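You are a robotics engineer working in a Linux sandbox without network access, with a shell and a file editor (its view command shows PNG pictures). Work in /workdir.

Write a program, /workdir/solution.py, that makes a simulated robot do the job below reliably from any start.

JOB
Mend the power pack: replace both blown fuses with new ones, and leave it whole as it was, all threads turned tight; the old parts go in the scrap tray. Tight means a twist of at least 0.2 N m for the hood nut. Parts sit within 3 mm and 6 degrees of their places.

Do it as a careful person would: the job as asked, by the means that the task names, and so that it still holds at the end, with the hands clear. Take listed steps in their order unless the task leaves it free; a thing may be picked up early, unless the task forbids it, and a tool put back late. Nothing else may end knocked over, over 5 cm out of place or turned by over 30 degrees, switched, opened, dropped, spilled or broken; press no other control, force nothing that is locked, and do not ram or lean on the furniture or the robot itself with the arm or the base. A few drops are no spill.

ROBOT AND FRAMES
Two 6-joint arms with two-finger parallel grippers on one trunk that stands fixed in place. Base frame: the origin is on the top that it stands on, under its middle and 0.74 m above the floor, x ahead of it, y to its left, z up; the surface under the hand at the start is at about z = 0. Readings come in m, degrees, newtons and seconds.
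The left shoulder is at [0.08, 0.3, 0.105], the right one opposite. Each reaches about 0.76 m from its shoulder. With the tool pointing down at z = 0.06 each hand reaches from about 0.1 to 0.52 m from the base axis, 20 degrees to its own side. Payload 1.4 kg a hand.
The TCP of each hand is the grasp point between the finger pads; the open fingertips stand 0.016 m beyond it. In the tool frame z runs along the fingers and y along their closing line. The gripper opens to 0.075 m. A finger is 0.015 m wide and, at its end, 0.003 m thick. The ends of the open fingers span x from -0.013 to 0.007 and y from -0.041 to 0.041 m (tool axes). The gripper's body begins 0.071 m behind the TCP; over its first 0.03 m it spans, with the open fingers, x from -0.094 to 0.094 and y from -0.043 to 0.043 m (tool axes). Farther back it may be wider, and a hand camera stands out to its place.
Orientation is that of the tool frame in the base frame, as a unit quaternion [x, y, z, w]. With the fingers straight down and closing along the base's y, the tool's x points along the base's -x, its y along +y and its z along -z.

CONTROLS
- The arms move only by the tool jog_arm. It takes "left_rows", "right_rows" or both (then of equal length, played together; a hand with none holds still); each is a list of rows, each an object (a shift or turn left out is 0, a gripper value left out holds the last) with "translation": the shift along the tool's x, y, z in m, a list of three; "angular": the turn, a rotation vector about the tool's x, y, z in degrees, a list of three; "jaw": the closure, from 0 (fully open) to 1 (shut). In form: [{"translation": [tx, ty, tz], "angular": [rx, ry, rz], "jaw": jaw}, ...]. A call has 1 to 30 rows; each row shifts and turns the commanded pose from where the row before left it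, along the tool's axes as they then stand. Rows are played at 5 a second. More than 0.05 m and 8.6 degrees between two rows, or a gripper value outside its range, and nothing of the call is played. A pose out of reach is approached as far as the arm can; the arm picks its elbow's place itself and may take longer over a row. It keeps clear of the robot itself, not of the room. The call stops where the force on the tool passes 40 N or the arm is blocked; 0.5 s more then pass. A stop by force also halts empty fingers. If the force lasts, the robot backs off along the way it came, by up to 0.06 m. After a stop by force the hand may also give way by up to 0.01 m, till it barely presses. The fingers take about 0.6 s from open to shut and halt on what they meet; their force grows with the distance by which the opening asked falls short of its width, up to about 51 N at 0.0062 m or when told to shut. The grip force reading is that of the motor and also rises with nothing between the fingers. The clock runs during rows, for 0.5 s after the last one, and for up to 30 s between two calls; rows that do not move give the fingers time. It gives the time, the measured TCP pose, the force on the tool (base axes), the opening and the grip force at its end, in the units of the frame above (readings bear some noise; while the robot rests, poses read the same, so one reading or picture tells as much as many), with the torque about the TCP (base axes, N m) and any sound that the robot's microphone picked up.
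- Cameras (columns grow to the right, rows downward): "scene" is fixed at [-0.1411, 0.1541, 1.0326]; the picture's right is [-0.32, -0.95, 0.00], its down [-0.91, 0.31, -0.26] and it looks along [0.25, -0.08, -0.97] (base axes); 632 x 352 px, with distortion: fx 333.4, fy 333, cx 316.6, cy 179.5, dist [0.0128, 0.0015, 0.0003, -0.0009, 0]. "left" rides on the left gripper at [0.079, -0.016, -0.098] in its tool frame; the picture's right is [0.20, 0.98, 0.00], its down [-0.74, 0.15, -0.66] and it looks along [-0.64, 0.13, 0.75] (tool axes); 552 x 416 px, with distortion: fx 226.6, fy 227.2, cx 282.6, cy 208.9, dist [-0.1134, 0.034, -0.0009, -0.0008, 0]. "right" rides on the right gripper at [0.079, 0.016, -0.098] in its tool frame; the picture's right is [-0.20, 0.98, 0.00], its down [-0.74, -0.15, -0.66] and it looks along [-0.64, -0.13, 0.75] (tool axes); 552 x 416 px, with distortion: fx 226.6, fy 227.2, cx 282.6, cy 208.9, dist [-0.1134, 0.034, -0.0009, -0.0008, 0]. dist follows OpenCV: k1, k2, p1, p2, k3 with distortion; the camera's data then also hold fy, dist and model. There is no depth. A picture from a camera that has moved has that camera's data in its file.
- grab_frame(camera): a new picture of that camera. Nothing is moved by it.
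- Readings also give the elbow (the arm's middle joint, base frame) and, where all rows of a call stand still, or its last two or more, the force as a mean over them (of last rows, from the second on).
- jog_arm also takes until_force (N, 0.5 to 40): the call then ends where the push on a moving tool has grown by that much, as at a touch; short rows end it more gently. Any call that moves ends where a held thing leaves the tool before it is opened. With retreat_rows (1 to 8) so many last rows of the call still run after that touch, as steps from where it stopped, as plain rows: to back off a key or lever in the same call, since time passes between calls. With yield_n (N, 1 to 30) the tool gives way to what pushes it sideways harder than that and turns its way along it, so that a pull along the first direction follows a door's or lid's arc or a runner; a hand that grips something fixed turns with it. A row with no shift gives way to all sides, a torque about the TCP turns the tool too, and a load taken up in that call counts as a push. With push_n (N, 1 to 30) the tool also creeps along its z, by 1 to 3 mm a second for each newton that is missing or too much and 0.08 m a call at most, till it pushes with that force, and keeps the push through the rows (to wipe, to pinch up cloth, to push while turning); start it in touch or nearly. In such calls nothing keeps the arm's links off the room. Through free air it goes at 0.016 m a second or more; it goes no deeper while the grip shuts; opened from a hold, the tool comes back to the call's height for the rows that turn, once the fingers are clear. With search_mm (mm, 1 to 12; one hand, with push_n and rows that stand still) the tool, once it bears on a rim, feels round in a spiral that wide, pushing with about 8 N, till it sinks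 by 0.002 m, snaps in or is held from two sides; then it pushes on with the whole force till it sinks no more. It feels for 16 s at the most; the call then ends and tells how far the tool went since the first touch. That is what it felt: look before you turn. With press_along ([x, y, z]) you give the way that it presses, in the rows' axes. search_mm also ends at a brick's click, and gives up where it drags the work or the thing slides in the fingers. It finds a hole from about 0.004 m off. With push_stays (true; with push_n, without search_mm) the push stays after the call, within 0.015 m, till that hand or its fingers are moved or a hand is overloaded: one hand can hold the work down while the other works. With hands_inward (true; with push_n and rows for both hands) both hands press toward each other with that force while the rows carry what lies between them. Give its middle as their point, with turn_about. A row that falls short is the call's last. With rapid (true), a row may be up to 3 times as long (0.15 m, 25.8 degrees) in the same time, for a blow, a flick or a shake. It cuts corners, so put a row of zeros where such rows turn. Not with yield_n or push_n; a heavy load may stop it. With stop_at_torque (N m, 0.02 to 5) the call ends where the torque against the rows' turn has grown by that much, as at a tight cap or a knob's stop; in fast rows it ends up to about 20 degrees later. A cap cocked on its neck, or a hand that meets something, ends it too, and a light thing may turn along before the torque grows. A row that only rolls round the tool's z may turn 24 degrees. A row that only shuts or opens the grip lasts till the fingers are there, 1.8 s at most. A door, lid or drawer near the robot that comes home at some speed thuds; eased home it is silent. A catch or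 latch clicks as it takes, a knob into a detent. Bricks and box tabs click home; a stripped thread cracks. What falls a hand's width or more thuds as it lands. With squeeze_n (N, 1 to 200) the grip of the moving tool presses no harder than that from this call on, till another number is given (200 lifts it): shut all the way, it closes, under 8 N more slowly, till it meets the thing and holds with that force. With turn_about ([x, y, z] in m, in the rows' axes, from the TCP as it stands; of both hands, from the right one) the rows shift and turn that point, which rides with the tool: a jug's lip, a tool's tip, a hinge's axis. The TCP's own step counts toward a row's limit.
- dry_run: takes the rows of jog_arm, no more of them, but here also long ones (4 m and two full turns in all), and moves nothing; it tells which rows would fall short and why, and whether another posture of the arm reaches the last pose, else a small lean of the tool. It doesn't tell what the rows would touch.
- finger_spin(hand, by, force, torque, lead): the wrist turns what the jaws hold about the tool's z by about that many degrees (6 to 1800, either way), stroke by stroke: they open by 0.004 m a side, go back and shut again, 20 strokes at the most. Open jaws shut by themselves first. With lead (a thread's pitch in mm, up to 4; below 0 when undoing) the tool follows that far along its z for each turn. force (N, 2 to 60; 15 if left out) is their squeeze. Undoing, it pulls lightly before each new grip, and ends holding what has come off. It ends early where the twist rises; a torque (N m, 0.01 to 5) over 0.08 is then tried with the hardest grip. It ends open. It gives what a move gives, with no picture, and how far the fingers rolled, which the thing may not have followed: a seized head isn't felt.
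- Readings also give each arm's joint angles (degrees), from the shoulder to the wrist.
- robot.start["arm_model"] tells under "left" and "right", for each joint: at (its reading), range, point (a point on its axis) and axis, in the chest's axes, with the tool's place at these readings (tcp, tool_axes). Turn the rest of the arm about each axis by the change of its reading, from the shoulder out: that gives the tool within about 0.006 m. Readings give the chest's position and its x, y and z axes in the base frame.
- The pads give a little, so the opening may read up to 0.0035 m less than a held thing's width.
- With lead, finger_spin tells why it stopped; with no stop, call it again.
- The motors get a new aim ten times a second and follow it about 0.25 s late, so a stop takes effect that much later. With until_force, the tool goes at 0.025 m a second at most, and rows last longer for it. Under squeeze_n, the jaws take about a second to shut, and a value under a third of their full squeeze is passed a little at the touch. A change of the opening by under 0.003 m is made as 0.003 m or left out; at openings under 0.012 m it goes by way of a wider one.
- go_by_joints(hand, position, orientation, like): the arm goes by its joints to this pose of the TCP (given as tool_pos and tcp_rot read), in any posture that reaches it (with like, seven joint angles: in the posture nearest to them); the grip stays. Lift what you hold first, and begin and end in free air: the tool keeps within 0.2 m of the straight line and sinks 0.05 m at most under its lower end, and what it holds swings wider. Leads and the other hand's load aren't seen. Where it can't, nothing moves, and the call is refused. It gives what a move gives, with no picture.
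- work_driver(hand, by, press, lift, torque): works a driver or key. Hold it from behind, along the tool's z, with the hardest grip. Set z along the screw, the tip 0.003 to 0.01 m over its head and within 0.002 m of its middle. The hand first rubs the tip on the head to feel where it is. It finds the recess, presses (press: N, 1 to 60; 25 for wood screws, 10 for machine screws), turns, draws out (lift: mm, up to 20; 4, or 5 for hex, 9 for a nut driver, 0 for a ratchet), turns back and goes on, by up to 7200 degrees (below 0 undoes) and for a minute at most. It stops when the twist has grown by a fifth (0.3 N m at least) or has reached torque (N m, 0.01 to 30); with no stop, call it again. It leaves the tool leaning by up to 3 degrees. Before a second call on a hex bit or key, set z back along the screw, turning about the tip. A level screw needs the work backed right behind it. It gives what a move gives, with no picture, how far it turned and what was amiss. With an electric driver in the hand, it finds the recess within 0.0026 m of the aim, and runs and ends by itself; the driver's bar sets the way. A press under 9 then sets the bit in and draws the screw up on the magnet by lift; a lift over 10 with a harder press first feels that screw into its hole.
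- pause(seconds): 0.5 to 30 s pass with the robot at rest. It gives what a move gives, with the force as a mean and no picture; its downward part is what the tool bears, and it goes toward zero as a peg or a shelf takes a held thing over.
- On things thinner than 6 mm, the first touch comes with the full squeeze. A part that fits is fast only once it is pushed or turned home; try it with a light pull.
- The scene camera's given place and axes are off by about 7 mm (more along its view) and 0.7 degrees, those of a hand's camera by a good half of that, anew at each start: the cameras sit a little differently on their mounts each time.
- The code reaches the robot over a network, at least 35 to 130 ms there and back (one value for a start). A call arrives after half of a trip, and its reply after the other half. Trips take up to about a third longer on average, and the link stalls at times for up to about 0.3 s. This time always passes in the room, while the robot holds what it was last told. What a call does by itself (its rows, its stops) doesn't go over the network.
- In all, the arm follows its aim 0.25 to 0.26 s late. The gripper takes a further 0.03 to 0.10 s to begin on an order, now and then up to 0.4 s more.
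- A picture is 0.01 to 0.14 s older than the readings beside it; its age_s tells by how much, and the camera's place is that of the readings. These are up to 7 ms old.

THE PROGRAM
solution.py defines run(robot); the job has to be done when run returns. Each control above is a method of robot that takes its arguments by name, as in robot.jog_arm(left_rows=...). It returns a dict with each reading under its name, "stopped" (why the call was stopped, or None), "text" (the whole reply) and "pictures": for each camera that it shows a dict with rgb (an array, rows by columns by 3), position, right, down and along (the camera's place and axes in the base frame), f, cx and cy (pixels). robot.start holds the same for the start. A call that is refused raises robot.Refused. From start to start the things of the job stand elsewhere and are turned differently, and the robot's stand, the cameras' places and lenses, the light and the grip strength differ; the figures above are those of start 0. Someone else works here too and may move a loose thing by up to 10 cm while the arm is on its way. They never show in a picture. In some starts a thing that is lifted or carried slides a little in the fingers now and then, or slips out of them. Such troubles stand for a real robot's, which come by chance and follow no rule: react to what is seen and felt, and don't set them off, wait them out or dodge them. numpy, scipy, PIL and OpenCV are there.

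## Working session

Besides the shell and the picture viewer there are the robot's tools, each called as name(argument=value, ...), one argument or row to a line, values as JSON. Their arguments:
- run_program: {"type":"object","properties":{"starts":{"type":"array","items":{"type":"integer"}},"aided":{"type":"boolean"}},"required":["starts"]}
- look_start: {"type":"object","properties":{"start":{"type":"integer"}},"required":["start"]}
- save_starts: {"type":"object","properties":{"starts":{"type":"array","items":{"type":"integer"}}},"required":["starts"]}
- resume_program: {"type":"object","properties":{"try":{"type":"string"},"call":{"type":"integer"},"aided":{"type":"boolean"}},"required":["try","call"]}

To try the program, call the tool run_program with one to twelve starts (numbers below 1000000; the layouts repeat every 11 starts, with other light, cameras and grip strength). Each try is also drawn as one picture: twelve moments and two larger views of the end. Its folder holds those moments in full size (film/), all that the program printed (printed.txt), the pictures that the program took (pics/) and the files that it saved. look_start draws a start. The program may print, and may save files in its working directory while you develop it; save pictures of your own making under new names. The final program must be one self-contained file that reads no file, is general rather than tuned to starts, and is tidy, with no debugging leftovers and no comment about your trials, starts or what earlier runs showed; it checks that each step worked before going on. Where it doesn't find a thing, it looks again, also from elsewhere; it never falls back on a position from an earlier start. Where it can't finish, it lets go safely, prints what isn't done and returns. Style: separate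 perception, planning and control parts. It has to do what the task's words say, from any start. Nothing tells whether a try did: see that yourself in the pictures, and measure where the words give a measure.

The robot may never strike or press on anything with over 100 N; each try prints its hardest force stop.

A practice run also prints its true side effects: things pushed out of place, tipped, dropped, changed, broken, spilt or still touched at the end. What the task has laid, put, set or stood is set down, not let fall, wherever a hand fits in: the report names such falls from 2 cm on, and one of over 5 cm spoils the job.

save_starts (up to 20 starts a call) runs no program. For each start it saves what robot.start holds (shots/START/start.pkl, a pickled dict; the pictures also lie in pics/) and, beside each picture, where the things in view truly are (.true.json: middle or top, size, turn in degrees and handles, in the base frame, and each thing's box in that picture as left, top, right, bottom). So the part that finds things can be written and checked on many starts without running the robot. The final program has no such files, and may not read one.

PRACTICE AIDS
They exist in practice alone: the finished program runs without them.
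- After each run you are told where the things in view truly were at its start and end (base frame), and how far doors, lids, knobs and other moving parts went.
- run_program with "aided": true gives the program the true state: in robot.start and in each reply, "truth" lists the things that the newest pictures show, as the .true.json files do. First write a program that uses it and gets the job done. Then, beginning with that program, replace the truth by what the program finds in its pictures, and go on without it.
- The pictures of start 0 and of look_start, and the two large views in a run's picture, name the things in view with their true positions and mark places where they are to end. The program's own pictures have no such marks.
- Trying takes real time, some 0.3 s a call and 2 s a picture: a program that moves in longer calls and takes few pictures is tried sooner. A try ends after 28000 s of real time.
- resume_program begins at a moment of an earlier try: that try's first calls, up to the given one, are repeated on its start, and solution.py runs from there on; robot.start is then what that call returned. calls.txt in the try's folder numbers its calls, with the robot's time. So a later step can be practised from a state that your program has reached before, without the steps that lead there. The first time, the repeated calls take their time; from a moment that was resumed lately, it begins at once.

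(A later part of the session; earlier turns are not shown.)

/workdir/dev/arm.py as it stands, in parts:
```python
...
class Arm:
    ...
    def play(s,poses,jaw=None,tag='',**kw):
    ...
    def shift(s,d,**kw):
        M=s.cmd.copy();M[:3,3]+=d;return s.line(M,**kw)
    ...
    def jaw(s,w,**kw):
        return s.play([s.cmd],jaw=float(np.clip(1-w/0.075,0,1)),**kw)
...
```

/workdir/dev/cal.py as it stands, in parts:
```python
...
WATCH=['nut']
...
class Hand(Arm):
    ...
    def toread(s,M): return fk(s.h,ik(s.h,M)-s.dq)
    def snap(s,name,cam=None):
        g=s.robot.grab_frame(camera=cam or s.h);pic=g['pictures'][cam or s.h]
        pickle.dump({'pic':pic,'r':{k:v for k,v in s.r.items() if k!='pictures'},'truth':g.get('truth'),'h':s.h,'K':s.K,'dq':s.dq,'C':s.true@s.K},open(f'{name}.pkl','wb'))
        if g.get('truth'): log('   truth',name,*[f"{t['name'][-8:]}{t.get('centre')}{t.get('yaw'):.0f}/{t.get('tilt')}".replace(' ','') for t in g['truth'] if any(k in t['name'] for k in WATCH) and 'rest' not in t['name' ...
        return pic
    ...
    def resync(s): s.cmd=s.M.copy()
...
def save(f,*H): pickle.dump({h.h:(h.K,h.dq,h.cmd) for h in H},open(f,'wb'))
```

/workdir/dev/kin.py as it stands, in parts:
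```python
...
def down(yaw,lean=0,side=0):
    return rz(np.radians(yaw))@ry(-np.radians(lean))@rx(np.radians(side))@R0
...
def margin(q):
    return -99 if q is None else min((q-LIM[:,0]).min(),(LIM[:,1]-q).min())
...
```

```bash
cd /workdir; cat dev/cam.py dev/fit.py dev/cal.py; cat show.py tile.py
```

```text
from kin import *
import cv2,pickle,sys
sys.path.insert(0,'/workdir')
from tile import tile
def campose(pic):
    R=np.stack([pic['right'],pic['down'],pic['along']],1)
    U,_,V=np.linalg.svd(R)
    return T(U@V,pic['position'])
def proj(pic,C,P):
    X=(np.asarray(P,float)-C[:3,3])@C[:3,:3]
    z=np.maximum(X[...,2],1e-4);x=X[...,0]/z;y=X[...,1]/z
    k1,k2,p1,p2,k3=pic['dist'];r2=x*x+y*y;g=1+r2*(k1+r2*(k2+r2*k3))
    u=x*g+2*p1*x*y+p2*(r2+2*x*x);v=y*g+p1*(r2+2*y*y)+2*p2*x*y
    return np.stack([pic['f']*u+pic['cx'],pic['fy']*v+pic['cy']],-1)
def rays(pic,C,uv):
    K=np.array([[pic['f'],0,pic['cx']],[0,pic['fy'],pic['cy']],[0,0,1]])
    n=cv2.undistortPointsIter(np.asarray(uv,float).reshape(-1,1,2),K,np.asarray(pic['dist'],float),None,None,(3,30,1e-9)).reshape(-1,2)
    d=np.c_[n,np.ones(len(n))]@C[:3,:3].T
    return d/np.linalg.norm(d,axis=1,keepdims=True)
def onplane(pic,C,uv,z):
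    d=rays(pic,C,uv);return C[:3,3]+d*((z-C[2,3])/d[:,2:3])
def rect(pic,C,O,xr,yr,z,res):
    """top view in the frame O; columns = local x, rows = -local y"""
    xs=np.arange(xr[0],xr[1],res);ys=np.arange(yr[1],yr[0],-res)
    X,Y=np.meshgrid(xs,ys);P=np.stack([X,Y,np.full_like(X,z)],-1)@O[:3,:3].T+O[:3,3]
    uv=proj(pic,C,P).astype(np.float32)
    return cv2.remap(pic['rgb'],uv[...,0],uv[...,1],cv2.INTER_CUBIC)
PACK=T(rz(-np.pi/2),[0.135,-0.06,0])
def load(f): return pickle.load(open(f,'rb'))
def grid(im,xr,yr,res,step=0.01):
    im=im[:,:,::-1].copy()
    for x in np.arange(np.ceil(xr[0]/step),xr[1]/step)*step:
        c=int(round((x-xr[0])/res));cv2.line(im,(c,0),(c,8),(0,255,255),1);cv2.putText(im,f'{x*1e3:.0f}',(c-10,20),0,0.35,(0,255,255),1)
        for y in np.arange(np.ceil(yr[0]/step),yr[1]/step)*step:
            cv2.circle(im,(c,int(round((yr[1]-y)/res))),1,(0,255,255),-1)
    for y in np.arange(np.ceil(yr[0]/step),yr[1]/step)*step:
        c=int(round((yr[1]-y)/res));cv2.putText(im,f'{y*1e3:.0f}',(0,c+4),0,0.35,(0,255,255),1)
    return im
from cam import *
from scipy.optimize import least_squares
from scipy.ndimage import map_coordinates
def seg(a,b,n,inward):
    a,b=np.array(a,float),np.array(b,float)
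    P=a+(b-a)*((np.arange(n)+.5)/n)[:,None]
    return P,np.tile((b-a)/np.linalg.norm(b-a),(n,1)),np.tile(np.array(inward,float),(n,1))
def slot_edges(w=0.00236,y0=0.024,y1=0.050,z=0.09):
    E=[]
    for x in np.arange(-6,7)*0.008:
        for s in (1,-1):
            E.append(seg([x-w/2,s*(y0+.002),z],[x-w/2,s*(y1-.002),z],5,[1,0,0]))
            E.append(seg([x+w/2,s*(y0+.002),z],[x+w/2,s*(y1-.002),z],5,[-1,0,0]))
            E.append(seg([x-w/4,s*y0,z],[x+w/4,s*y0,z],1,[0,s,0]))
            E.append(seg([x-w/4,s*y1,z],[x+w/4,s*y1,z],1,[0,-s,0]))
    return [np.concatenate(e) for e in zip(*E)]
def search(pic,img,C,P,Tn,In,rng):
    """img falls toward In"""
    u=proj(pic,C,P);t=proj(pic,C,P+Tn*1e-4)-u;t/=np.linalg.norm(t,axis=1,keepdims=True)
    n=np.stack([-t[:,1],t[:,0]],1);n*=np.sign(((proj(pic,C,P+In*1e-4)-u)*n).sum(1))[:,None]
    s=np.arange(-rng-1,rng+1.01,0.25)
    X=u[:,None]+s[None,:,None]*n[:,None]
    v=map_coordinates(img,[X[...,1],X[...,0]],order=1,cval=np.nan)
    g=v[:,:-4]-v[:,4:];s=s[2:-2]
    g=np.nan_to_num(g,nan=-9);k=g[:,1:-1].argmax(1)+1;i=np.arange(len(k))
    a,b,c=g[i,k-1],g[i,k],g[i,k+1];ok=(b>=a)&(b>=c)&(a>-8)&(c>-8)
    # centroid of the peak
    idx=np.clip(k[:,None]+np.arange(-4,5),0,g.shape[1]-1);wt=np.clip(g[i[:,None],idx]-0.4*b[:,None],0,None)
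    d=(wt*s[idx]).sum(1)/np.maximum(wt.sum(1),1e-9)
    return u+n*d[:,None],n,b*ok
def delta(C,x,c=np.zeros(3)):
    R=expm(x[3:6]);return T(R,c-R@c+x[:3])@C
def coarse(pic,C,O,z=0.09):
    res=0.0005;xr=(-.1,.1);yr=(-.09,.09)
    im=rect(pic,C,O,xr,yr,z,res)[...,2].astype(np.float32)
    cl=cv2.morphologyEx(im,cv2.MORPH_CLOSE,np.ones((1,11)));r=np.clip((cl-im)/(cl+10),0,.4)
    best=(-1,)
    for sc in np.arange(0.88,1.13,0.02):
        for a in np.radians(np.arange(-8,8.1,1.5)):
            X,Y=np.meshgrid(np.arange(-130,131)*res,-np.arange(-120,121)*res)
            x=(X*np.cos(a)+Y*np.sin(a))/sc;y=(-X*np.sin(a)+Y*np.cos(a))/sc
            t=(np.abs((x+.004)%.008-.004)<.0015)&(np.abs(x)<.052)&(np.abs(np.abs(y)-.037)<.013)
            m=cv2.matchTemplate(r,t.astype(np.float32),cv2.TM_CCOEFF_NORMED)
            _,v,_,l=cv2.minMaxLoc(m)
            if v>best[0]: best=(v,sc,a,xr[0]+(l[0]+130)*res,yr[1]-(l[1]+120)*res)
    v,sc,a,x,y=best
    Cl=inv(O)@C;Cl[:3,3]=(Cl[:3,3]-[x,y,z])/sc+[0,0,z];Cl=T(rz(-a),[0,0,0])@Cl
    return O@Cl,best
def refine(pic,C,O,E=None):
    P,Tn,In=E or slot_edges()
    img=np.log(cv2.GaussianBlur(pic['rgb'][...,2].astype(np.float32),(0,0),0.5)+10)
    Cl=inv(O)@C
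    for rng in (3,3,3,2,2,1.5,1.5):
        m,n,b=search(pic,img,Cl,P,Tn,In,rng);ok=b>0.08
        f=lambda x:((proj(pic,delta(Cl,x),P[ok])-m[ok])*n[ok]).sum(1)
        r=least_squares(f,np.zeros(6),loss='cauchy',f_scale=0.15*rng,x_scale=[1e-3]*3+[1e-2]*3)
        Cl=delta(Cl,r.x)
    return O@Cl,(P[ok],m[ok],n[ok],r.fun,In[ok])
if __name__=='__main__':
    import glob
    out={}
    for f in sorted(glob.glob(sys.argv[1]+'/[LR]*.pkl')):
        d=load(f);p=d['pic'];C0=campose(p)
        C,b=coarse(p,C0,PACK);C,o=refine(p,C,PACK)
        Mt=C@inv(C0)@read_pose(d['r'],d['h'])
        print(f[-7:],np.round(b,3),len(o[3]),'%.2f'%np.median(abs(o[3])),np.round((C[:3,3]-C0[:3,3])*1e3,1),np.round(np.degrees(rotvec(C[:3,:3]@C0[:3,:3].T)),2),'tcp',np.round((Mt[:3,3]-d['r'][d['h']+'_tool_pos'])*1e3,1))
        out[f]=(C,o)
    pickle.dump(out,open(sys.argv[1]+'/fit.p','wb'))
from fit import *
from arm import *
import itertools
WATCH=['nut']
FV=np.array([[6.7,2.5,15.6],[5.8,0,15.6],[6.6,8.55,-14],[6.35,23.76,-50],[-5.0,-.48,15],[-51,2.4,-35],[6.5,3.05,14],[6.4,7.72,-12]])*1e-3
FSEG=[(1,0,2,.3,.7,[0,0,-1]),(6,7,8,.05,.8,[0,-1,0]),(2,3,14,.15,.92,[0,-1,0]),(4,5,14,.1,.95,[0,1,0])]
def fsamples(w,K):
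    P=[];Tn=[];In=[]
    for s in (1,-1):
        for k,(a,b,n,t0,t1,i) in enumerate(FSEG):
            if k>=3 and s*(K[1,3]-s*w/2)>-0.012: continue
            A,B=[FV[j]*[1,s,1]+[0,s*w/2,0] for j in (a,b)]
            for t in np.linspace(t0,t1,n):
                P.append(A+(B-A)*t);Tn.append((B-A)/np.linalg.norm(B-A));In.append(np.array(i)*[1,s,1])
    return np.array(P),np.array(Tn),np.array(In,float)
def calib_mount(p,w,K):
    img=cv2.GaussianBlur(p['rgb'].astype(np.float32).max(2),(0,0),0.6);lg=np.log(img+40)
    P,Tn,In=fsamples(w,K)
    u=proj(p,K,P);t=proj(p,K,P+Tn*1e-4)-u;t/=np.linalg.norm(t,axis=1,keepdims=True)
    n=np.stack([-t[:,1],t[:,0]],1);n*=np.sign(((proj(p,K,P+In*1e-4)-u)*n).sum(1))[:,None]
    G=np.array(list(itertools.product(np.arange(-9,9.1,1),np.arange(-9,9.1,1),np.arange(-18,18.1,2))))@K[:3,:3].T
    U=proj(p,K,P[None]-G[:,None]*1e-3);f=lambda U:map_coordinates(lg,[U[...,1],U[...,0]],order=1)
    x=np.r_[G[np.clip(f(U-2.5*n)-f(U+2.5*n),-.3,.3).mean(1).argmax()],0,0,0]
    mt=lambda x:T(expm(np.radians(x[3:]))@K[:3,:3],K[:3,3]+x[:3]*1e-3)
    for rng in (4,2,2):
        m,n,b=search(p,img,mt(x),P,Tn,In,rng);ok=b>4
        r=least_squares(lambda y:np.r_[((proj(p,mt(y),P[ok])-m[ok])*n[ok]).sum(1),y/np.array([5,5,5,.25,.25,.25])*.5],x,loss='soft_l1',f_scale=0.4);x=r.x
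    log('mount',x,np.median(abs(r.fun)))
    return mt(x)
class Hand(Arm):
    def __init__(s,robot,h,state=None):
        super().__init__(robot,h);s.dq=np.zeros(6)
        if state:
            s.K,s.dq,s.cmd=load(state)[h]
        else:
            p=robot.start['pictures'][h];s.K=calib_mount(p,s.w,inv(s.M)@campose(p))
    @property
    def true(s): return fk(s.h,ik(s.h,s.M)+s.dq)
    def toread(s,M): return fk(s.h,ik(s.h,M)-s.dq)
    def snap(s,name,cam=None):
        g=s.robot.grab_frame(camera=cam or s.h);pic=g['pictures'][cam or s.h]
        pickle.dump({'pic':pic,'r':{k:v for k,v in s.r.items() if k!='pictures'},'truth':g.get('truth'),'h':s.h,'K':s.K,'dq':s.dq,'C':s.true@s.K},open(f'{name}.pkl','wb'))
        if g.get('truth'): log('   truth',name,*[f"{t['name'][-8:]}{t.get('centre')}{t.get('yaw'):.0f}/{t.get('tilt')}".replace(' ','') for t in g['truth'] if any(k in t['name'] for k in WATCH) and 'rest' not in t['name']])
        return pic
    def see_hood(s,name,first=False,O=PACK):
        p=s.snap(name);C=s.true@s.K
        if first: C,b=coarse(p,C,O)
        C,o=refine(p,C,O);M=C@inv(s.K)
        log('hood',len(o[3]),np.median(abs(o[3])).round(2),'moved',((M[:3,3]-s.true[:3,3])*1e3).round(1),'true',M[:3,3])
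        s.dq=ik(s.h,M)-ik(s.h,s.M);log('dq',s.dq)
    def go(s,*Ms,**kw): return s.joints(*[s.toread(M) for M in Ms],**kw)
    def to(s,M,**kw): return s.line(s.toread(M),**kw)
    def resync(s): s.cmd=s.M.copy()
    def call(s,name,**kw):
        s.take(getattr(s.robot,name)(**kw));s.note(name);return s.r
def save(f,*H): pickle.dump({h.h:(h.K,h.dq,h.cmd) for h in H},open(f,'wb'))
import sys,glob,pickle,os,cv2
from tile import tile
run=sys.argv[1];cols=int(sys.argv[2]);sc=float(sys.argv[3]);crop=eval(sys.argv[4]) if sys.argv[4]!='-' else None
fs=[f'{run}/{n}.pkl' for n in sys.argv[5:]] or sorted(glob.glob(run+'/*.pkl'),key=os.path.getmtime)
ims=[pickle.load(open(f,'rb'))['pic']['rgb'][:,:,::-1].copy() for f in fs]
if crop: ims=[i[crop[1]:crop[3],crop[0]:crop[2]] for i in ims]
tile(ims,'/workdir/tmp/a.png',cols,sc,[os.path.basename(f)[:-4] for f in fs])
import sys,cv2,numpy as np
def tile(ims,out,cols=2,scale=1.0,labels=None):
    ims=[cv2.imread(i) if isinstance(i,str) else i for i in ims]
    ims=[cv2.resize(i,None,fx=scale,fy=scale,interpolation=cv2.INTER_CUBIC if scale>1 else cv2.INTER_AREA) for i in ims]
    H=max(i.shape[0] for i in ims);W=max(i.shape[1] for i in ims)
    rows=(len(ims)+cols-1)//cols
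    o=np.zeros((rows*H,cols*W,3),np.uint8)
    for k,i in enumerate(ims):
        if labels: cv2.putText(i,labels[k],(4,16),0,0.5,(0,0,255),1,cv2.LINE_AA)
        o[k//cols*H:k//cols*H+i.shape[0],k%cols*W:k%cols*W+i.shape[1]]=i
    cv2.imwrite(out,o)
if __name__=='__main__':
    out,cols,scale=sys.argv[1],int(sys.argv[2]),float(sys.argv[3])
    tile(sys.argv[4:],out,cols,scale,[s.split('/')[-1][:-4] for s in sys.argv[4:]])
```

View /workdir/start0/pics/000_scene.png

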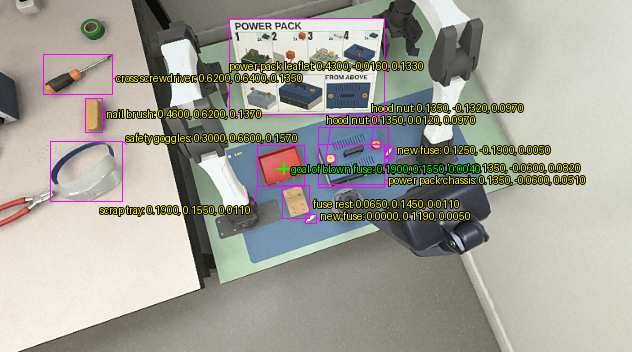

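```bash
cd /workdir; cat runs/009_start6/log.txt | cut -c1-260 | tail -30; cat runs/009_start6/calls.txt | tail -5; cat shots/0/pics/000_scene.true.json | head -80; ls start0 start0/pics
```

```text
[50.5]  l p [0.1409 0.0095 0.1147] cmd-p [-0.5  2.1  0.1] [-0.4 -0.2 -0.8] q [ 82.4   8.4  97.8  74.9  89.5 -80.1] F [-0.6 -1.4 -1.3] T [-0.05, 0.02, 0.03] w 0.0364 0.0  
   truth a3 hoodnut[0.135,0.012,0.098]93/0 hoodnut[0.135,-0.132,0.097]-90/0
[51.8]  l p [0.14   0.0113 0.1148] cmd-p [0.4 0.3 0. ] [-0.5 -0.2 -0.6] q [ 82.6   8.1  98.2  75.   89.6 -80.1] F [-0.7  5.  -0.2] T [-0.25, -0.07, -0.05] w 0.0245 29.9  
[57.0]  l p [0.1401 0.0174 0.1147] cmd-p [-2.3  0.3  1.4] [-0.8  0.9 -0.3] q [ 66.1   6.3 100.3  74.6  90.8  83. ] F [0.5 0.5 0.1] T [-0.13, -0.11, -0.05] w 0.0243 29.2  
   truth b3 hoodnut[0.135,0.012,0.099]-86/0 hoodnut[0.135,-0.132,0.097]-90/0
[58.0]  l p [0.1383 0.0166 0.1146] cmd-p [-0.5  1.1  1.5] [-0.6  0.4 -0.3] q [ 66.2   6.3 100.3  74.6  90.3  83.1] F [ 0.3 -0.1 -0.3] T [-0.04, -0.03, -0.04] w 0.0364 0.0  
[63.0]  l p [0.139  0.0084 0.1151] cmd-p [1.4 3.2 0.5] [-0.3  0.1 -0.9] q [ 82.9   8.5  97.6  74.8  89.8 -79.6] F [ 0.9 -2.4  1.8] T [0.07, -0.01, 0.03] w 0.0364 0.0  
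   truth a4 hoodnut[0.135,0.012,0.099]-86/0 hoodnut[0.135,-0.132,0.097]-90/0
[64.2]  l p [0.138  0.0104 0.1159] cmd-p [ 2.4  1.2 -0.3] [-0.6 -0.3 -0.6] q [ 82.8   8.4  97.7  75.3  89.4 -80. ] F [ 0.  -0.2  0.9] T [0.01, 0.05, -0.04] w 0.0243 27.2  
[69.5]  l p [0.1398 0.0173 0.1153] cmd-p [-2.   0.4  1.6] [-1.   1.1 -0. ] q [66.3  6.5 99.8 75.  91.  82.9] F [ 3.9 -3.2  1.1] T [0.17, 0.2, -0.06] w 0.0243 26.7  
   truth b4 hoodnut[0.135,0.012,0.099]95/0 hoodnut[0.135,-0.132,0.097]-90/0
[70.5]  l p [0.1369 0.0158 0.1166] cmd-p [0.9 1.9 0.3] [-0.6  0.3 -0.4] q [66.4  6.3 99.9 74.9 90.1 83.4] F [ 0.8 -1.  -0.4] T [0.0, -0.02, -0.01] w 0.0364 0.1  
[75.5]  l p [0.1385 0.0091 0.116 ] cmd-p [1.9 2.5 0.3] [-0.4 -0.1 -0.7] q [ 82.9   8.5  97.4  75.2  89.6 -79.7] F [ 0.   0.2 -0.8] T [-0.02, -0.02, 0.06] w 0.0364 0.1  
   truth a5 hoodnut[0.135,0.012,0.099]95/0 hoodnut[0.135,-0.132,0.097]-90/0
[76.8]  l p [0.1382 0.0108 0.1158] cmd-p [2.2 0.8 0.5] [-0.5 -0.2 -0.9] q [ 83.    8.3  97.7  75.2  89.6 -79.6] F [ 0.6 -1.2  0.3] T [0.05, 0.06, 0.0] w 0.0243 26.8  
[81.9]  l p [0.1397 0.017  0.1158] cmd-p [-1.9  0.7  1.8] [-1.3  1.  -0.5] q [66.3  6.6 99.6 75.3 91.1 83.5] F [ 2.2  0.1 -0.2] T [-0.07, 0.09, -0.07] w 0.0243 26.5  
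   truth b5 hoodnut[0.135,0.012,0.1]-85/0 hoodnut[0.135,-0.132,0.097]-90/0
[83.0]  l p [0.1372 0.0155 0.1162] cmd-p [0.6 2.2 1.4] [-0.7  0.5 -0.4] q [66.5  6.4 99.7 75.  90.5 83.6] F [ 1.  -0.7  0.8] T [0.05, -0.05, -0.03] w 0.0364 0.0  
[88.0]  l p [0.1381 0.0067 0.1164] cmd-p [2.3 4.9 0.7] [-0.4 -0.2 -1. ] q [ 83.    9.1  96.7  75.4  89.5 -79.4] F [ 0.5 -2.   1.6] T [0.0, -0.04, 0.01] w 0.0364 0.1  
   truth a6 hoodnut[0.135,0.012,0.1]-85/0 hoodnut[0.135,-0.132,0.097]-90/0
[89.2]  l p [0.1374 0.0101 0.1164] cmd-p [3.  1.5 0.7] [-0.6 -0.3 -1. ] q [ 83.    8.6  97.3  75.6  89.4 -79.5] F [-0.4  0.5 -0.1] T [-0.04, -0.01, 0.05] w 0.0241 27.8  
[94.4]  l p [0.1406 0.0174 0.1161] cmd-p [-2.8  0.3  2.3] [-1.5  1.1 -0.5] q [66.3  6.7 99.3 75.6 91.3 83.5] F [ 3.1 -0.3 -0.2] T [-0.02, 0.06, -0.05] w 0.0241 27.8  
   truth b6 hoodnut[0.135,0.012,0.1]95/0 hoodnut[0.135,-0.132,0.097]-90/0
[95.4]  l p [0.1366 0.0144 0.1181] cmd-p [1.2 3.3 0.3] [-0.5  0.4 -0.7] q [66.5  6.4 99.4 75.2 90.1 83.9] F [ 0.  -0.5 -0.1] T [0.04, 0.01, -0.05] w 0.0362 0.1  
[100.4]  l p [0.1384 0.0065 0.1182] cmd-p [ 2.   5.2 -0.4] [-0.1  0.1 -1.2] q [ 83.1   8.8  96.6  75.4  89.8 -79.1] F [ 0.1 -3.3  0.4] T [0.05, 0.03, 0.04] w 0.0362 0.0  
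   truth a7 hoodnut[0.135,0.012,0.1]95/0 hoodnut[0.135,-0.132,0.097]-90/0
[101.8]  l p [0.1378 0.0101 0.1179] cmd-p [ 2.6  1.6 -0.1] [-0.8 -0.2 -1.1] q [ 83.    8.7  96.8  76.1  89.4 -79.4] F [-0.7  1.1 -0.3] T [-0.11, 0.0, -0.01] w 0.0243 27.1  
[107.0]  l p [0.1402 0.0174 0.1172] cmd-p [-2.4  0.3  1.9] [-1.4  1.4 -1. ] q [66.5  6.6 99.2 75.9 91.5 84.1] F [ 0.4  2.7 -1. ] T [0.1, -0.04, 0.02] w 0.0243 27.4  
   truth b7 hoodnut[0.135,0.012,0.101]-84/0 hoodnut[0.135,-0.132,0.097]-90/0
[108.1]  l p [0.1368 0.0157 0.1182] cmd-p [1.  2.  0.9] [-0.9  0.3 -1. ] q [66.5  6.6 99.2 75.8 90.2 84.1] F [1.1 0.8 0.2] T [0.04, 0.01, -0.05] w 0.0362 0.1  
51 100.5 s grab_frame
52 101.8 s jog_arm
53 107.0 s jog_arm
54 107.1 s grab_frame
55 108.1 s jog_arm
{"time_s": 0.0, "things": [{"name": "power pack hood", "centre": [0.135, -0.06, 0.082], "size": [0.18, 0.12, 0.072], "yaw": -90.0, "tilt": 0, "foot_top_z": [0.046, 0.118], "box": [318, 127, 388, 184]}, {"name": "new fuse", "centre": [0.0, 0.119, 0.005], "size": [0.038, 0.01, 0.01], "yaw": -70.0, "tilt": 0, "foot_top_z": [0.0, 0.01], "box": [305, 214, 316, 223]}, {"name": "new fuse", "centre": [0.125, -0.19, 0.005], "size": [0.038, 0.01, 0.01], "yaw": 124.0, "tilt": 0, "foot_top_z": [0.0, 0.01], "box": [385, 147, 393, 158]}, {"name": "hood nut", "centre": [0.135, 0.012, 0.097], "size": [0.026, 0.026, 0.014], "yaw": -90.0, "tilt": 0, "foot_top_z": [0.09, 0.104], "box": [326, 154, 335, 164]}, {"name": "hood nut", "centre": [0.135, -0.132, 0.097], "size": [0.026, 0.026, 0.014], "yaw": -90.0, "tilt": 0, "foot_top_z": [0.09, 0.104], "box": [371, 140, 380, 149]}, {"name": "scrap tray", "top": [0.19, 0.155, 0.004], "size": [0.116, 0.086], "yaw": -90.0}, {"name": "scrap tray", "centre": [0.19, 0.155, 0.011], "size": [0.13, 0.1, 0.022], "yaw":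 -90.0, "tilt": 0, "foot_top_z": [0.0, 0.022], "box": [257, 145, 304, 186]}, {"name": "power pack leaflet", "centre": [0.43, -0.016, 0.133], "size": [0.42, 0.193, 0.265], "yaw": -107.0, "tilt": 0, "foot_top_z": [0.0, 0.265], "box": [229, 18, 384, 114]}, {"name": "nail brush", "centre": [0.46, 0.62, 0.137], "size": [0.095, 0.036, 0.034], "yaw": -10.0, "tilt": 0, "foot_top_z": [0.12, 0.154], "box": [85, 98, 102, 132]}, {"name": "power pack chassis", "centre": [0.135, -0.06, 0.051], "size": [0.18, 0.12, 0.101], "yaw": -90.0, "tilt": 0, "foot_top_z": [0.0, 0.101], "box": [318, 144, 384, 187]}, {"name": "safety goggles", "centre": [0.3, 0.66, 0.157], "size": [0.164, 0.159, 0.076], "yaw": -75.0, "tilt": 1, "foot_top_z": [0.119, 0.196], "box": [50, 141, 122, 201]}, {"name": "fuse rest", "centre": [0.065, 0.145, 0.011], "size": [0.06, 0.09, 0.022], "yaw": -90.0, "tilt": 0, "foot_top_z": [0.0, 0.022], "box": [282, 185, 309, 218]}, {"name": "cross screwdriver", "centre": [0.62, 0.64, 0.135], "size": [0.204, 0.034, 0.031], "yaw": -70.0, "tilt": 0, "foot_top_z": [0.12, 0.151], "handles": [[0.601, 0.693, 0.135]], "box": [43, 54, 112, 94]}]}start0:
pics

start0/pics:
000_left.json
000_left.png
000_right.json
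000_right.png
000_scene.json
000_scene.png
```

```bash
cd /workdir; cat > solution.py <<'EOF'
import sys; sys.path.insert(0,'/workdir/dev')
from cal import *
import cal
cal.WATCH[:]=['nut','chassis']
def run(robot):
    L=Hand(robot,'left','/workdir/runs/008_start6/s1.p');L.resync()
    c=np.array([0.135,0.012,0.113]);pitch=0.001
    y0=20;A,B=-185,45
    for k in range(14):
        L.resync()
        L.play([L.toread(T(down(y),c)) for y in np.linspace(y0,A,12)[1:]],jaw=1-0.040/0.075,rapid=True)
        L.jaw(0,squeeze_n=30)
        L.play([L.toread(T(down(y),c+[0,0,pitch*(y-A)/360])) for y in np.linspace(A,B,16)[1:]],rapid=True);y0=B
        c=c+[0,0,pitch*(B-A)/360]
        L.snap(f'b{k}')
        z0=L.M[2,3]
        L.shift([0,0,0.005],tag='pull')
        if L.M[2,3]-z0>0.003:
            L.snap(f'p{k}')
            L.shift([0,0,0.01],tag='pull');L.snap(f'q{k}')
            break
        L.shift([0,0,-0.005])
        L.jaw(0.04)
    save('s2.p',L)
EOF
```

```text
(no output)
```

resume_program(
  try="009_start6",
  call=55,
  aided=true,
)

```text
start 6: the program ran to its end; ended at 149 s after 29 calls; force stops 0; side effects: pp nut0 is still touched; picture: runs/010_start6/film.png
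truly, at the start (base frame, m): power pack hood middle [0.135, -0.06, 0.082], turned -90.0 degrees; new fuse middle [0.0, 0.2, 0.005], turned 114.0 degrees; new fuse middle [0.1, 0.066, 0.005], turned 141.0 degrees; hood nut middle [0.135, 0.012, 0.097], turned -90.0 degrees; scrap tray top [0.19, 0.155, 0.004], turned -90.0 degrees; scrap tray middle [0.19, 0.155, 0.011], turned -90.0 degrees; power pack leaflet middle [0.454, -0.019, 0.133], turned -76.0 degrees; nail brush middle [0.46, 0.62, 0.137], turned -10.0 degrees; power pack chassis middle [0.135, -0.06, 0.051], turned -90.0 degrees; fuse rest middle [0.065, 0.145, 0.011], turned -90.0 degrees; cross screwdriver middle [0.62, 0.64, 0.135], turned -70.0 degrees
truly, at the end (base frame, m): power pack hood middle [0.135, -0.06, 0.082], turned -90.0 degrees; new fuse middle [0.0, 0.2, 0.005], turned 114.0 degrees; new fuse middle [0.1, 0.066, 0.005], turned 141.0 degrees; hood nut middle [0.134, 0.011, 0.119], turned 117.0 degrees; scrap tray top [0.19, 0.155, 0.004], turned -90.0 degrees; power pack chassis middle [0.135, -0.06, 0.051], turned -90.0 degrees; fuse rest middle [0.065, 0.145, 0.011], turned -90.0 degrees; scrap tray middle [0.19, 0.155, 0.011], turned -90.0 degrees; power pack leaflet middle [0.454, -0.019, 0.133], turned -76.0 degrees
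```

```bash
cd /workdir; cat runs/010_start6/log.txt | cut -c1-230; python3 show.py runs/010_start6 3 0.9 -
```

```text
[111.0]  l p [0.1378 0.0074 0.1183] cmd-p [ 1.1  4.  -1.8] [ 1.  -0.3 -0.2] q [  82.7    3.4  102.6   73.9   89.2 -105.5] F [-1.3  3.7 -2. ] T [-0.02, -0.02, 0.07] w 0.0401 0.0  
[112.3]  l p [0.1366 0.0116 0.1178] cmd-p [ 2.3 -0.2 -1.3] [-0.1 -0.3 -0.1] q [  82.9    3.3  102.7   74.8   89.4 -105.4] F [-0.1 -2.9  1. ] T [0.0, 0.01, -0.09] w 0.0245 28.7  
[115.9]  l p [0.1379 0.0178 0.1174] cmd-p [-1.3 -0.9  0.2] [-0.3  0.5  0.2] q [ 66.5   1.6 104.7  74.4  90.3 108. ] F [ 2.2 -2.   0.5] T [0.05, -0.01, -0.09] w 0.0245 28.1  
   truth b0 hoodnut[0.135,0.012,0.102]148/0 chassis[0.135,-0.06,0.051]-90/0
[116.8] pull l p [0.138  0.0179 0.1176] cmd-p [-1.4 -1.   5. ] [-0.4  0.6  0.2] q [ 66.5   1.6 104.5  74.6  90.3 108. ] F [ 1.3  0.2 -2.3] T [-0.12, 0.01, -0.05] w 0.0245 27.4  
[117.5]  l p [0.1385 0.018  0.1174] cmd-p [-1.9 -1.1  0.2] [-0.3  0.5  0.2] q [ 66.4   1.6 104.6  74.5  90.3 108. ] F [ 1.9 -2.2  1.4] T [0.11, -0.06, 0.04] w 0.0245 28.1  
[118.5]  l p [0.1368 0.0151 0.1176] cmd-p [-0.2  1.8  0. ] [0.5 0.1 0.2] q [ 66.6   1.5 104.8  73.9  89.7 108.1] F [ 0.3 -0.3  0. ] T [0.06, -0.04, 0.02] w 0.0403 0.0  
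[121.3]  l p [0.1387 0.0104 0.1186] cmd-p [ 0.2  1.1 -1.5] [ 0.2 -0.4 -0.1] q [  82.5    3.5  102.3   74.8   89.2 -105.7] F [ 0.2 -4.2  1.1] T [0.03, -0.02, 0.03] w 0.0403 0.0  
[122.6]  l p [0.1378 0.012  0.1188] cmd-p [ 1.1 -0.5 -1.7] [-0.2 -0.2 -0.1] q [  82.7    3.4  102.4   75.1   89.4 -105.5] F [ 0.2 -0.6  0. ] T [0.02, -0.09, 0.0] w 0.0248 28.7  
[126.2]  l p [0.1381 0.0178 0.1183] cmd-p [-1.6 -0.9 -0.1] [-0.1  0.1  0.2] q [ 66.2   1.7 104.4  74.7  89.8 107.7] F [ 1.4 -2.3  0.3] T [0.02, -0.12, -0.06] w 0.0248 29.1  
   truth b1 hoodnut[0.135,0.012,0.102]18/0 chassis[0.135,-0.06,0.051]-90/0
[127.1] pull l p [0.1377 0.0183 0.1185] cmd-p [-1.2 -1.4  4.7] [-0.4  0.1  0.2] q [ 66.3   1.7 104.4  74.9  89.9 107.8] F [ 1.7 -1.9 -3.2] T [0.01, -0.02, -0.02] w 0.0248 29.1  
[127.8]  l p [0.138  0.0175 0.1181] cmd-p [-1.5 -0.6  0.1] [-0.2  0.1  0.2] q [ 66.2   1.7 104.4  74.7  89.9 107.8] F [ 0.6 -0.5  2.2] T [0.05, -0.05, -0.01] w 0.0248 29.1  
[128.8]  l p [0.1366 0.0171 0.1182] cmd-p [-0.1 -0.2  0. ] [-0.2  0.2  0.2] q [ 66.6   1.7 104.4  74.7  90.  108. ] F [ 1.3 -0.5  1.1] T [0.04, -0.03, -0.01] w 0.04 0.0  
[131.6]  l p [0.1372 0.0092 0.1192] cmd-p [ 1.7  2.3 -1.5] [ 0.5 -0.7 -0.1] q [  82.6    3.4  102.2   74.8   88.8 -105.8] F [ 0.7 -2.7  1.5] T [0.03, -0.02, 0.03] w 0.04 0.0  
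[132.9]  l p [0.1366 0.0117 0.1192] cmd-p [ 2.3 -0.2 -1.5] [-0.1 -0.7 -0.2] q [  82.7    3.4  102.3   75.2   89.1 -105.5] F [-0.2 -1.1  1.2] T [0.11, 0.06, -0.01] w 0.0248 28.8  
[136.7]  l p [0.1382 0.0181 0.1184] cmd-p [-1.7 -1.2  0.5] [-0.2  0.2 -0.1] q [ 66.2   1.6 104.5  74.7  90.  107.9] F [-1.6  2.6 -0.5] T [0.06, -0.02, -0.06] w 0.0247 28.3  
   truth b2 hoodnut[0.135,0.012,0.103]-114/0 chassis[0.135,-0.06,0.051]-90/0
[137.6] pull l p [0.1378 0.0187 0.1187] cmd-p [-1.3 -1.8  5.2] [-0.3  0.3  0.1] q [ 66.3   1.6 104.4  74.9  90.  107.9] F [ 0.8  1.5 -4.5] T [0.01, 0.04, -0.05] w 0.0247 28.0  
[138.3]  l p [0.1381 0.0179 0.1185] cmd-p [-1.6 -1.   0.4] [-0.2  0.2 -0.1] q [ 66.3   1.6 104.5  74.7  90.  108. ] F [1.7 0.4 0.3] T [-0.04, 0.05, -0.02] w 0.0247 28.7  
[139.3]  l p [0.1353 0.0171 0.1189] cmd-p [ 1.2 -0.2 -0. ] [ 0.1 -0.2  0. ] q [ 66.5   1.6 104.5  74.8  89.4 108.1] F [-0.8 -0.3 -0.1] T [0.01, -0.06, -0.01] w 0.0398 0.0  
[142.2]  l p [0.1374 0.0095 0.1191] cmd-p [ 1.5  2.  -0.7] [ 0.3 -0.1 -0.1] q [  82.9    3.5  102.2   74.8   89.5 -105.4] F [ 0.9 -3.9  1.6] T [0.02, -0.03, 0.02] w 0.0398 0.0  
[143.5]  l p [0.1371 0.0119 0.1194] cmd-p [ 1.8 -0.4 -1. ] [-0.1 -0.4 -0.1] q [  82.8    3.3  102.4   75.2   89.3 -105.5] F [-0.1  0.5 -0.4] T [0.07, 0.06, -0.07] w 0.0245 28.5  
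[147.1]  l p [0.1382 0.0178 0.1194] cmd-p [-1.7 -0.8  0.1] [-0.2  0.1 -0.3] q [ 66.2   1.7 104.2  75.   89.8 108.1] F [-0.5  1.8 -1.6] T [0.01, -0.03, -0.04] w 0.0245 29.1  
   truth b3 hoodnut[0.135,0.012,0.104]117/1 chassis[0.135,-0.06,0.051]-90/0
[148.0] pull l p [0.138  0.0183 0.1231] cmd-p [-1.5 -1.3  1.4] [-0.3 -0.2 -0.3] q [ 66.1   1.7 103.3  76.   89.7 108. ] F [-0.1  0.3 -3.1] T [-0.02, -0.06, 0.03] w 0.0245 28.3  
   truth p3 hoodnut[0.134,0.012,0.108]117/0 chassis[0.135,-0.06,0.051]-90/0
[148.8] pull l p [0.1381 0.0178 0.1338] cmd-p [-1.6 -0.8  0.7] [-0.2 -0.  -0.2] q [ 66.1   1.7 100.9  78.4  89.7 108. ] F [ 1.2  0.6 -2.5] T [-0.04, -0.05, 0.0] w 0.0245 28.7  
   truth q3 hoodnut[0.134,0.011,0.119]117/1 chassis[0.135,-0.06,0.051]-90/0
```

View /workdir/tmp/a.png

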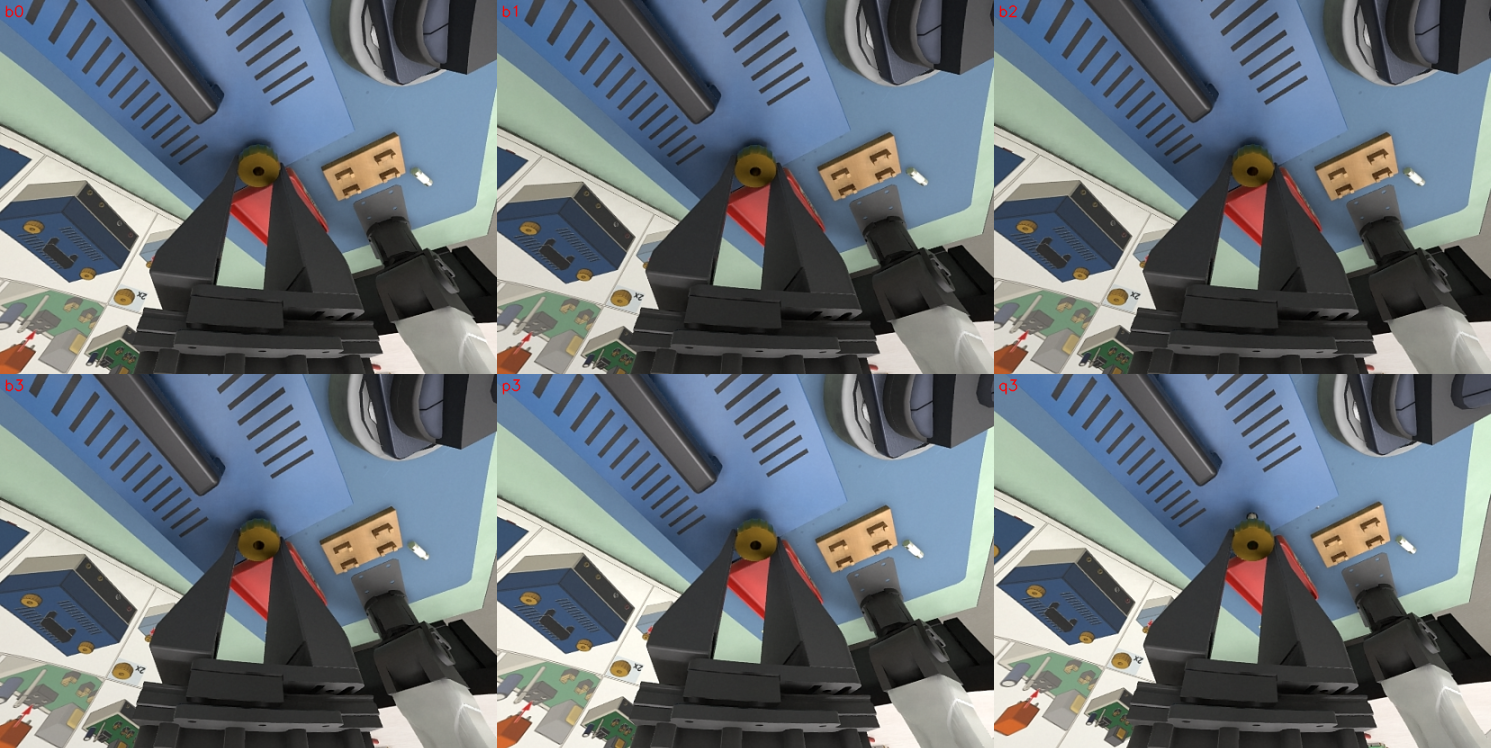

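```bash
cd /workdir; tail -3 runs/010_start6/calls.txt; cat runs/008_start6/log.txt | cut -c1-250; cat > tmp/t.py <<'EOF'
import sys; sys.path.insert(0,'/workdir/dev')
from cal import *
for y in range(-180,270,20):
    q=ik('right',T(down(y),[0.135,-0.132,0.11]));print(y,q,margin(q))
EOF
python3 tmp/t.py
```

```text
82 148.0 s grab_frame
83 148.8 s jog_arm
84 148.9 s grab_frame
mount [-5.7357 -0.6679  7.295   0.0472  0.1312  0.2498] 0.08543127853779148
mount [ 3.456   2.9856 -4.502  -0.0507 -0.2848  0.2203] 0.10144220392689372
[4.3]  l p [0.1329 0.0015 0.1492] cmd-p [ 2.1 -1.5  0.8] [ 0.2 -0.1 -0.1] q [76.7 17.7 78.5 83.6 89.8 -3.3] F [-0.6  3.4 -1.2] T [-0.01, 0.03, 0.05] w 0.0751 0.2  
   truth L0 [('pack hood', [0.135, -0.06, 0.082], -90.0, 0), ('new fuse', [0.0, 0.2, 0.005], 114.0, 0), ('new fuse', [0.1, 0.066, 0.005], 141.0, 0), ('hood nut', [0.135, 0.012, 0.097], -90.0, 0), ('hood nut', [0.135, -0.132, 0.097], -90.0, 0), ('k ch
hood 280 0.1 moved [-7.  -4.4 -4.8] true [ 0.1259 -0.0029  0.1444]
dq [ 1.0398 -0.3102  1.3779 -1.9085  0.3973  4.426 ]
[5.7]  l p [0.1408 0.0171 0.1332] cmd-p [ 1.  -1.2  1.7] [-0.2  0.1 -0.3] q [75.1 15.4 85.4 80.2 89.8 -8. ] F [ 0.9 -4.4  2.3] T [0.04, 0.04, 0.03] w 0.045 0.1  
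   truth L1 [('pack hood', [0.135, -0.06, 0.082], -90.0, 0), ('new fuse', [0.0, 0.2, 0.005], 114.0, 0), ('new fuse', [0.1, 0.066, 0.005], 141.0, 0), ('hood nut', [0.135, 0.012, 0.097], -90.0, 0), ('hood nut', [0.135, -0.132, 0.097], -90.0, 0), ('k ch
hood 178 0.12 moved [-1.2 -0.   0.3] true [0.1327 0.0132 0.1285]
dq [ 1.2313 -0.1345  1.1305 -1.593   0.3323  4.4502]
[6.8]  l p [0.1423 0.0164 0.1128] cmd-p [ 0.9 -0.7  0.9] [-0.3  0.1 -0.1] q [74.9 15.4 89.9 75.5 89.8 -8.2] F [ 0.4 -0.9  0.6] T [0.04, -0.02, -0.01] w 0.045 0.1  
   truth L2 [('pack hood', [0.135, -0.06, 0.082], -90.0, 0), ('new fuse', [0.0, 0.2, 0.005], 114.0, 0), ('new fuse', [0.1, 0.066, 0.005], 141.0, 0), ('hood nut', [0.135, 0.012, 0.097], -90.0, 0), ('hood nut', [0.135, -0.132, 0.097], -90.0, 0), ('k ch
hood 166 0.11 moved [0.7 0.3 0.6] true [0.1349 0.0131 0.1087]
dq [ 1.0821 -0.3042  1.1946 -1.6343  0.3384  4.4558]
[7.6]  l p [0.1416 0.017  0.1126] cmd-p [ 0.8 -1.7  0.5] [-0.3 -0.  -0.3] q [75.  15.4 90.  75.6 89.8 -8.2] F [-0.4  2.4 -0.7] T [0.02, -0.01, 0.02] w 0.045 0.1  
[9.8]  l p [0.1418 0.0167 0.1124] cmd-p [ 0.6 -1.4  0.7] [-0.2 -0.1  0.1] q [74.9 15.4 90.  75.5 89.7 -8.5] F [-0.1  1.4  0.4] T [-0.03, -0.11, 0.02] w 0.025 14.2  
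   truth L3 [('pack hood', [0.135, -0.06, 0.082], -90.0, 0), ('new fuse', [0.0, 0.2, 0.005], 114.0, 0), ('new fuse', [0.1, 0.066, 0.005], 141.0, 0), ('hood nut', [0.135, 0.012, 0.097], -90.0, 0), ('k chassis', [0.135, -0.06, 0.051], -90.0, 0)]
[69.4] finger_spin l p [0.1366 0.019  0.1114] cmd-p [ 5.8 -3.7  1.7] [  -1.     1.  -119.7] q [ 66.    2.1 105.7  72.9  89.6 102.3] F [ 0.5  0.  -0.7] T [0.0, 0.05, 0.01] w 0.0751 0.0  ['fingers rolled: -67.0', 'strokes: 3']
t: 69.4
left_tool_pos: [0.1366, 0.019, 0.1114]
left_tcp_rot: [-0.312, 0.95, 0.005, -0.004]
left_force: [0.5, 0.0, -0.7]
left_mean force: [0.32, -0.17, -0.23]
left_ft_torque: [0.0, 0.05, 0.01]
left_grip_width: 0.0751
left_grasp_force: 0.0
left_joint angles: [66.0, 2.1, 0.0, 105.7, 72.9, 89.6, 102.3]
left_elbow: [0.0721, 0.273, 0.3691]
right_tool_pos: [0.3984, -0.2967, 0.1201]
right_tcp_rot: [-0.001, 1.0, 0.002, -0.014]
right_force: [-0.1, 0.1, 1.4]
right_mean force: [-0.22, 0.05, -0.09]
right_ft_torque: [0.0, 0.0, -0.03]
right_grip_width: 0.0751
right_grasp_force: 0.1
right_joint angles: [0.4, 26.4, 0.0, 73.3, 81.8, 89.8, 0.3]
right_elbow: [0.197, -0.2989, 0.3409]
chest position: [-0.0, 0.0, 0.1049]
chest axes: [[1.0, 0.0, 0.0], [0.0, 1.0, 0.0], [0.0, 0.0, 1.0]]
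fingers rolled: -67.0
strokes: 3
true [0.1348 0.014  0.1074]
   truth L4 [('pack hood', [0.135, -0.06, 0.082], -90.0, 0), ('new fuse', [0.0, 0.2, 0.005], 114.0, 0), ('new fuse', [0.1, 0.066, 0.005], 141.0, 0), ('hood nut', [0.135, 0.012, 0.097], -28.0, 0), ('k chassis', [0.135, -0.06, 0.051], -90.0, 0)]
[137.2] finger_spin l p [0.1432 0.0369 0.1085] cmd-p [ -0.8 -21.6   4.6] [  -0.3    4.9 -133. ] q [ 65.6  -1.6 109.5  74.2  92.3 115.3] F [0.5 0.6 2.7] T [0.02, -0.03, -0.02] w 0.0 35.8 the grip shut on nothing ['fingers rolled: -1.0', 'strokes: 1', 

true [0.1423 0.0323 0.1045]
   truth L5 [('pack hood', [0.135, -0.06, 0.082], -90.0, 0), ('new fuse', [0.0, 0.2, 0.005], 114.0, 0), ('new fuse', [0.1, 0.066, 0.005], 141.0, 0), ('hood nut', [0.135, 0.012, 0.097], 21.0, 0), ('k chassis', [0.135, -0.06, 0.051], -90.0, 0)]
[139.3] finger_spin l p [0.1432 0.0369 0.1085] cmd-p [ -0.8 -21.6   4.6] [  -0.3    4.9 -133. ] q [ 65.6  -1.6 109.5  74.2  92.3 115.4] F [0.9 0.6 2.6] T [0.01, 0.0, -0.03] w 0.0 36.0 the jaws are shut, and hold nothing ['fingers rolled: 0.0', 'strok

true [0.1423 0.0323 0.1045]
   truth L6 [('pack hood', [0.135, -0.06, 0.082], -90.0, 0), ('new fuse', [0.0, 0.2, 0.005], 114.0, 0), ('new fuse', [0.1, 0.066, 0.005], 141.0, 0), ('hood nut', [0.135, 0.012, 0.097], 21.0, 0), ('k chassis', [0.135, -0.06, 0.051], -90.0, 0)]
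[141.5] finger_spin l p [0.1432 0.0369 0.1085] cmd-p [ -0.8 -21.6   4.6] [  -0.3    4.9 -133. ] q [ 65.6  -1.6 109.5  74.2  92.3 115.4] F [0.8 0.7 2.5] T [0.07, 0.01, 0.03] w 0.0 35.5 the jaws are shut, and hold nothing ['fingers rolled: 0.0', 'strok

true [0.1423 0.0323 0.1045]
   truth L7 [('pack hood', [0.135, -0.06, 0.082], -90.0, 0), ('new fuse', [0.0, 0.2, 0.005], 114.0, 0), ('new fuse', [0.1, 0.066, 0.005], 141.0, 0), ('hood nut', [0.135, 0.012, 0.097], 21.0, 0), ('k chassis', [0.135, -0.06, 0.051], -90.0, 0)]
-180 [  79.5452  -22.5871  125.9959   76.5912   90.     -100.4548] 11.40878518802262
-160 [  77.5911  -25.946   127.9099   78.0361   90.     -122.4089] -4.408947680588014
-140 [  73.5347  -28.5547  129.2674   79.2873   90.     -146.4653] -28.46526465796714
-120 [  67.8034  -29.8545  129.9023   79.9522   90.     -172.1966] -54.19655162361309
-100 [ 61.6173 -29.5144 129.7388  79.7756  90.     161.6173] -43.61725175515613
-80 [ 56.4603 -27.6247 128.7962  78.8284  90.     136.4603] -18.460305017209578
-60 [ 53.2492 -24.6404 127.1883  77.4521  90.     113.2492] 4.750818636953952
-40 [ 52.1156 -21.1405 125.1131  76.0274  90.      92.1156] 11.972616079446041
-20 [ 52.7406 -17.637  122.8269  74.8102  90.      72.7406] 13.189849294169846
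0 [ 54.6888 -14.5121 120.6079  73.9042  90.      54.6888] 14.095830375561135
20 [ 57.5598 -12.028  118.7212  73.3068  90.      37.5598] 14.693212075835348
40 [ 61.0213 -10.3552 117.3887  72.9665  90.      21.0213] 15.033497951738866
60 [ 64.7967  -9.5947 116.7664  72.8284  90.       4.7967] 15.171605921029737
80 [ 68.6422  -9.7894 116.9266  72.8627  90.     -11.3578] 15.137255050302727
100 [ 72.3209 -10.9283 117.8508  73.0774  90.     -27.6791] 14.922572499520953
120 [ 75.5788 -12.9459 119.4312  73.5148  90.     -44.4212] 14.485228587994797
140 [ 78.1193 -15.7152 121.4825  74.2327  90.     -61.8807] 13.767287670891164
160 [ 79.5825 -19.0315 123.7621  75.2693  90.     -80.4175] 12.730677889866058
180 [  79.5452  -22.5871  125.9959   76.5912   90.     -100.4548] 11.40878518802262
200 [  77.5911  -25.946   127.9099   78.0361   90.     -122.4089] -4.408947680588
220 [  73.5347  -28.5547  129.2674   79.2873   90.     -146.4653] -28.46526465796714
240 [  67.8034  -29.8545  129.9023   79.9522   90.     -172.1966] -54.19655162361303
260 [ 61.6173 -29.5144 129.7388  79.7756  90.     161.6173] -43.61725175515613
```

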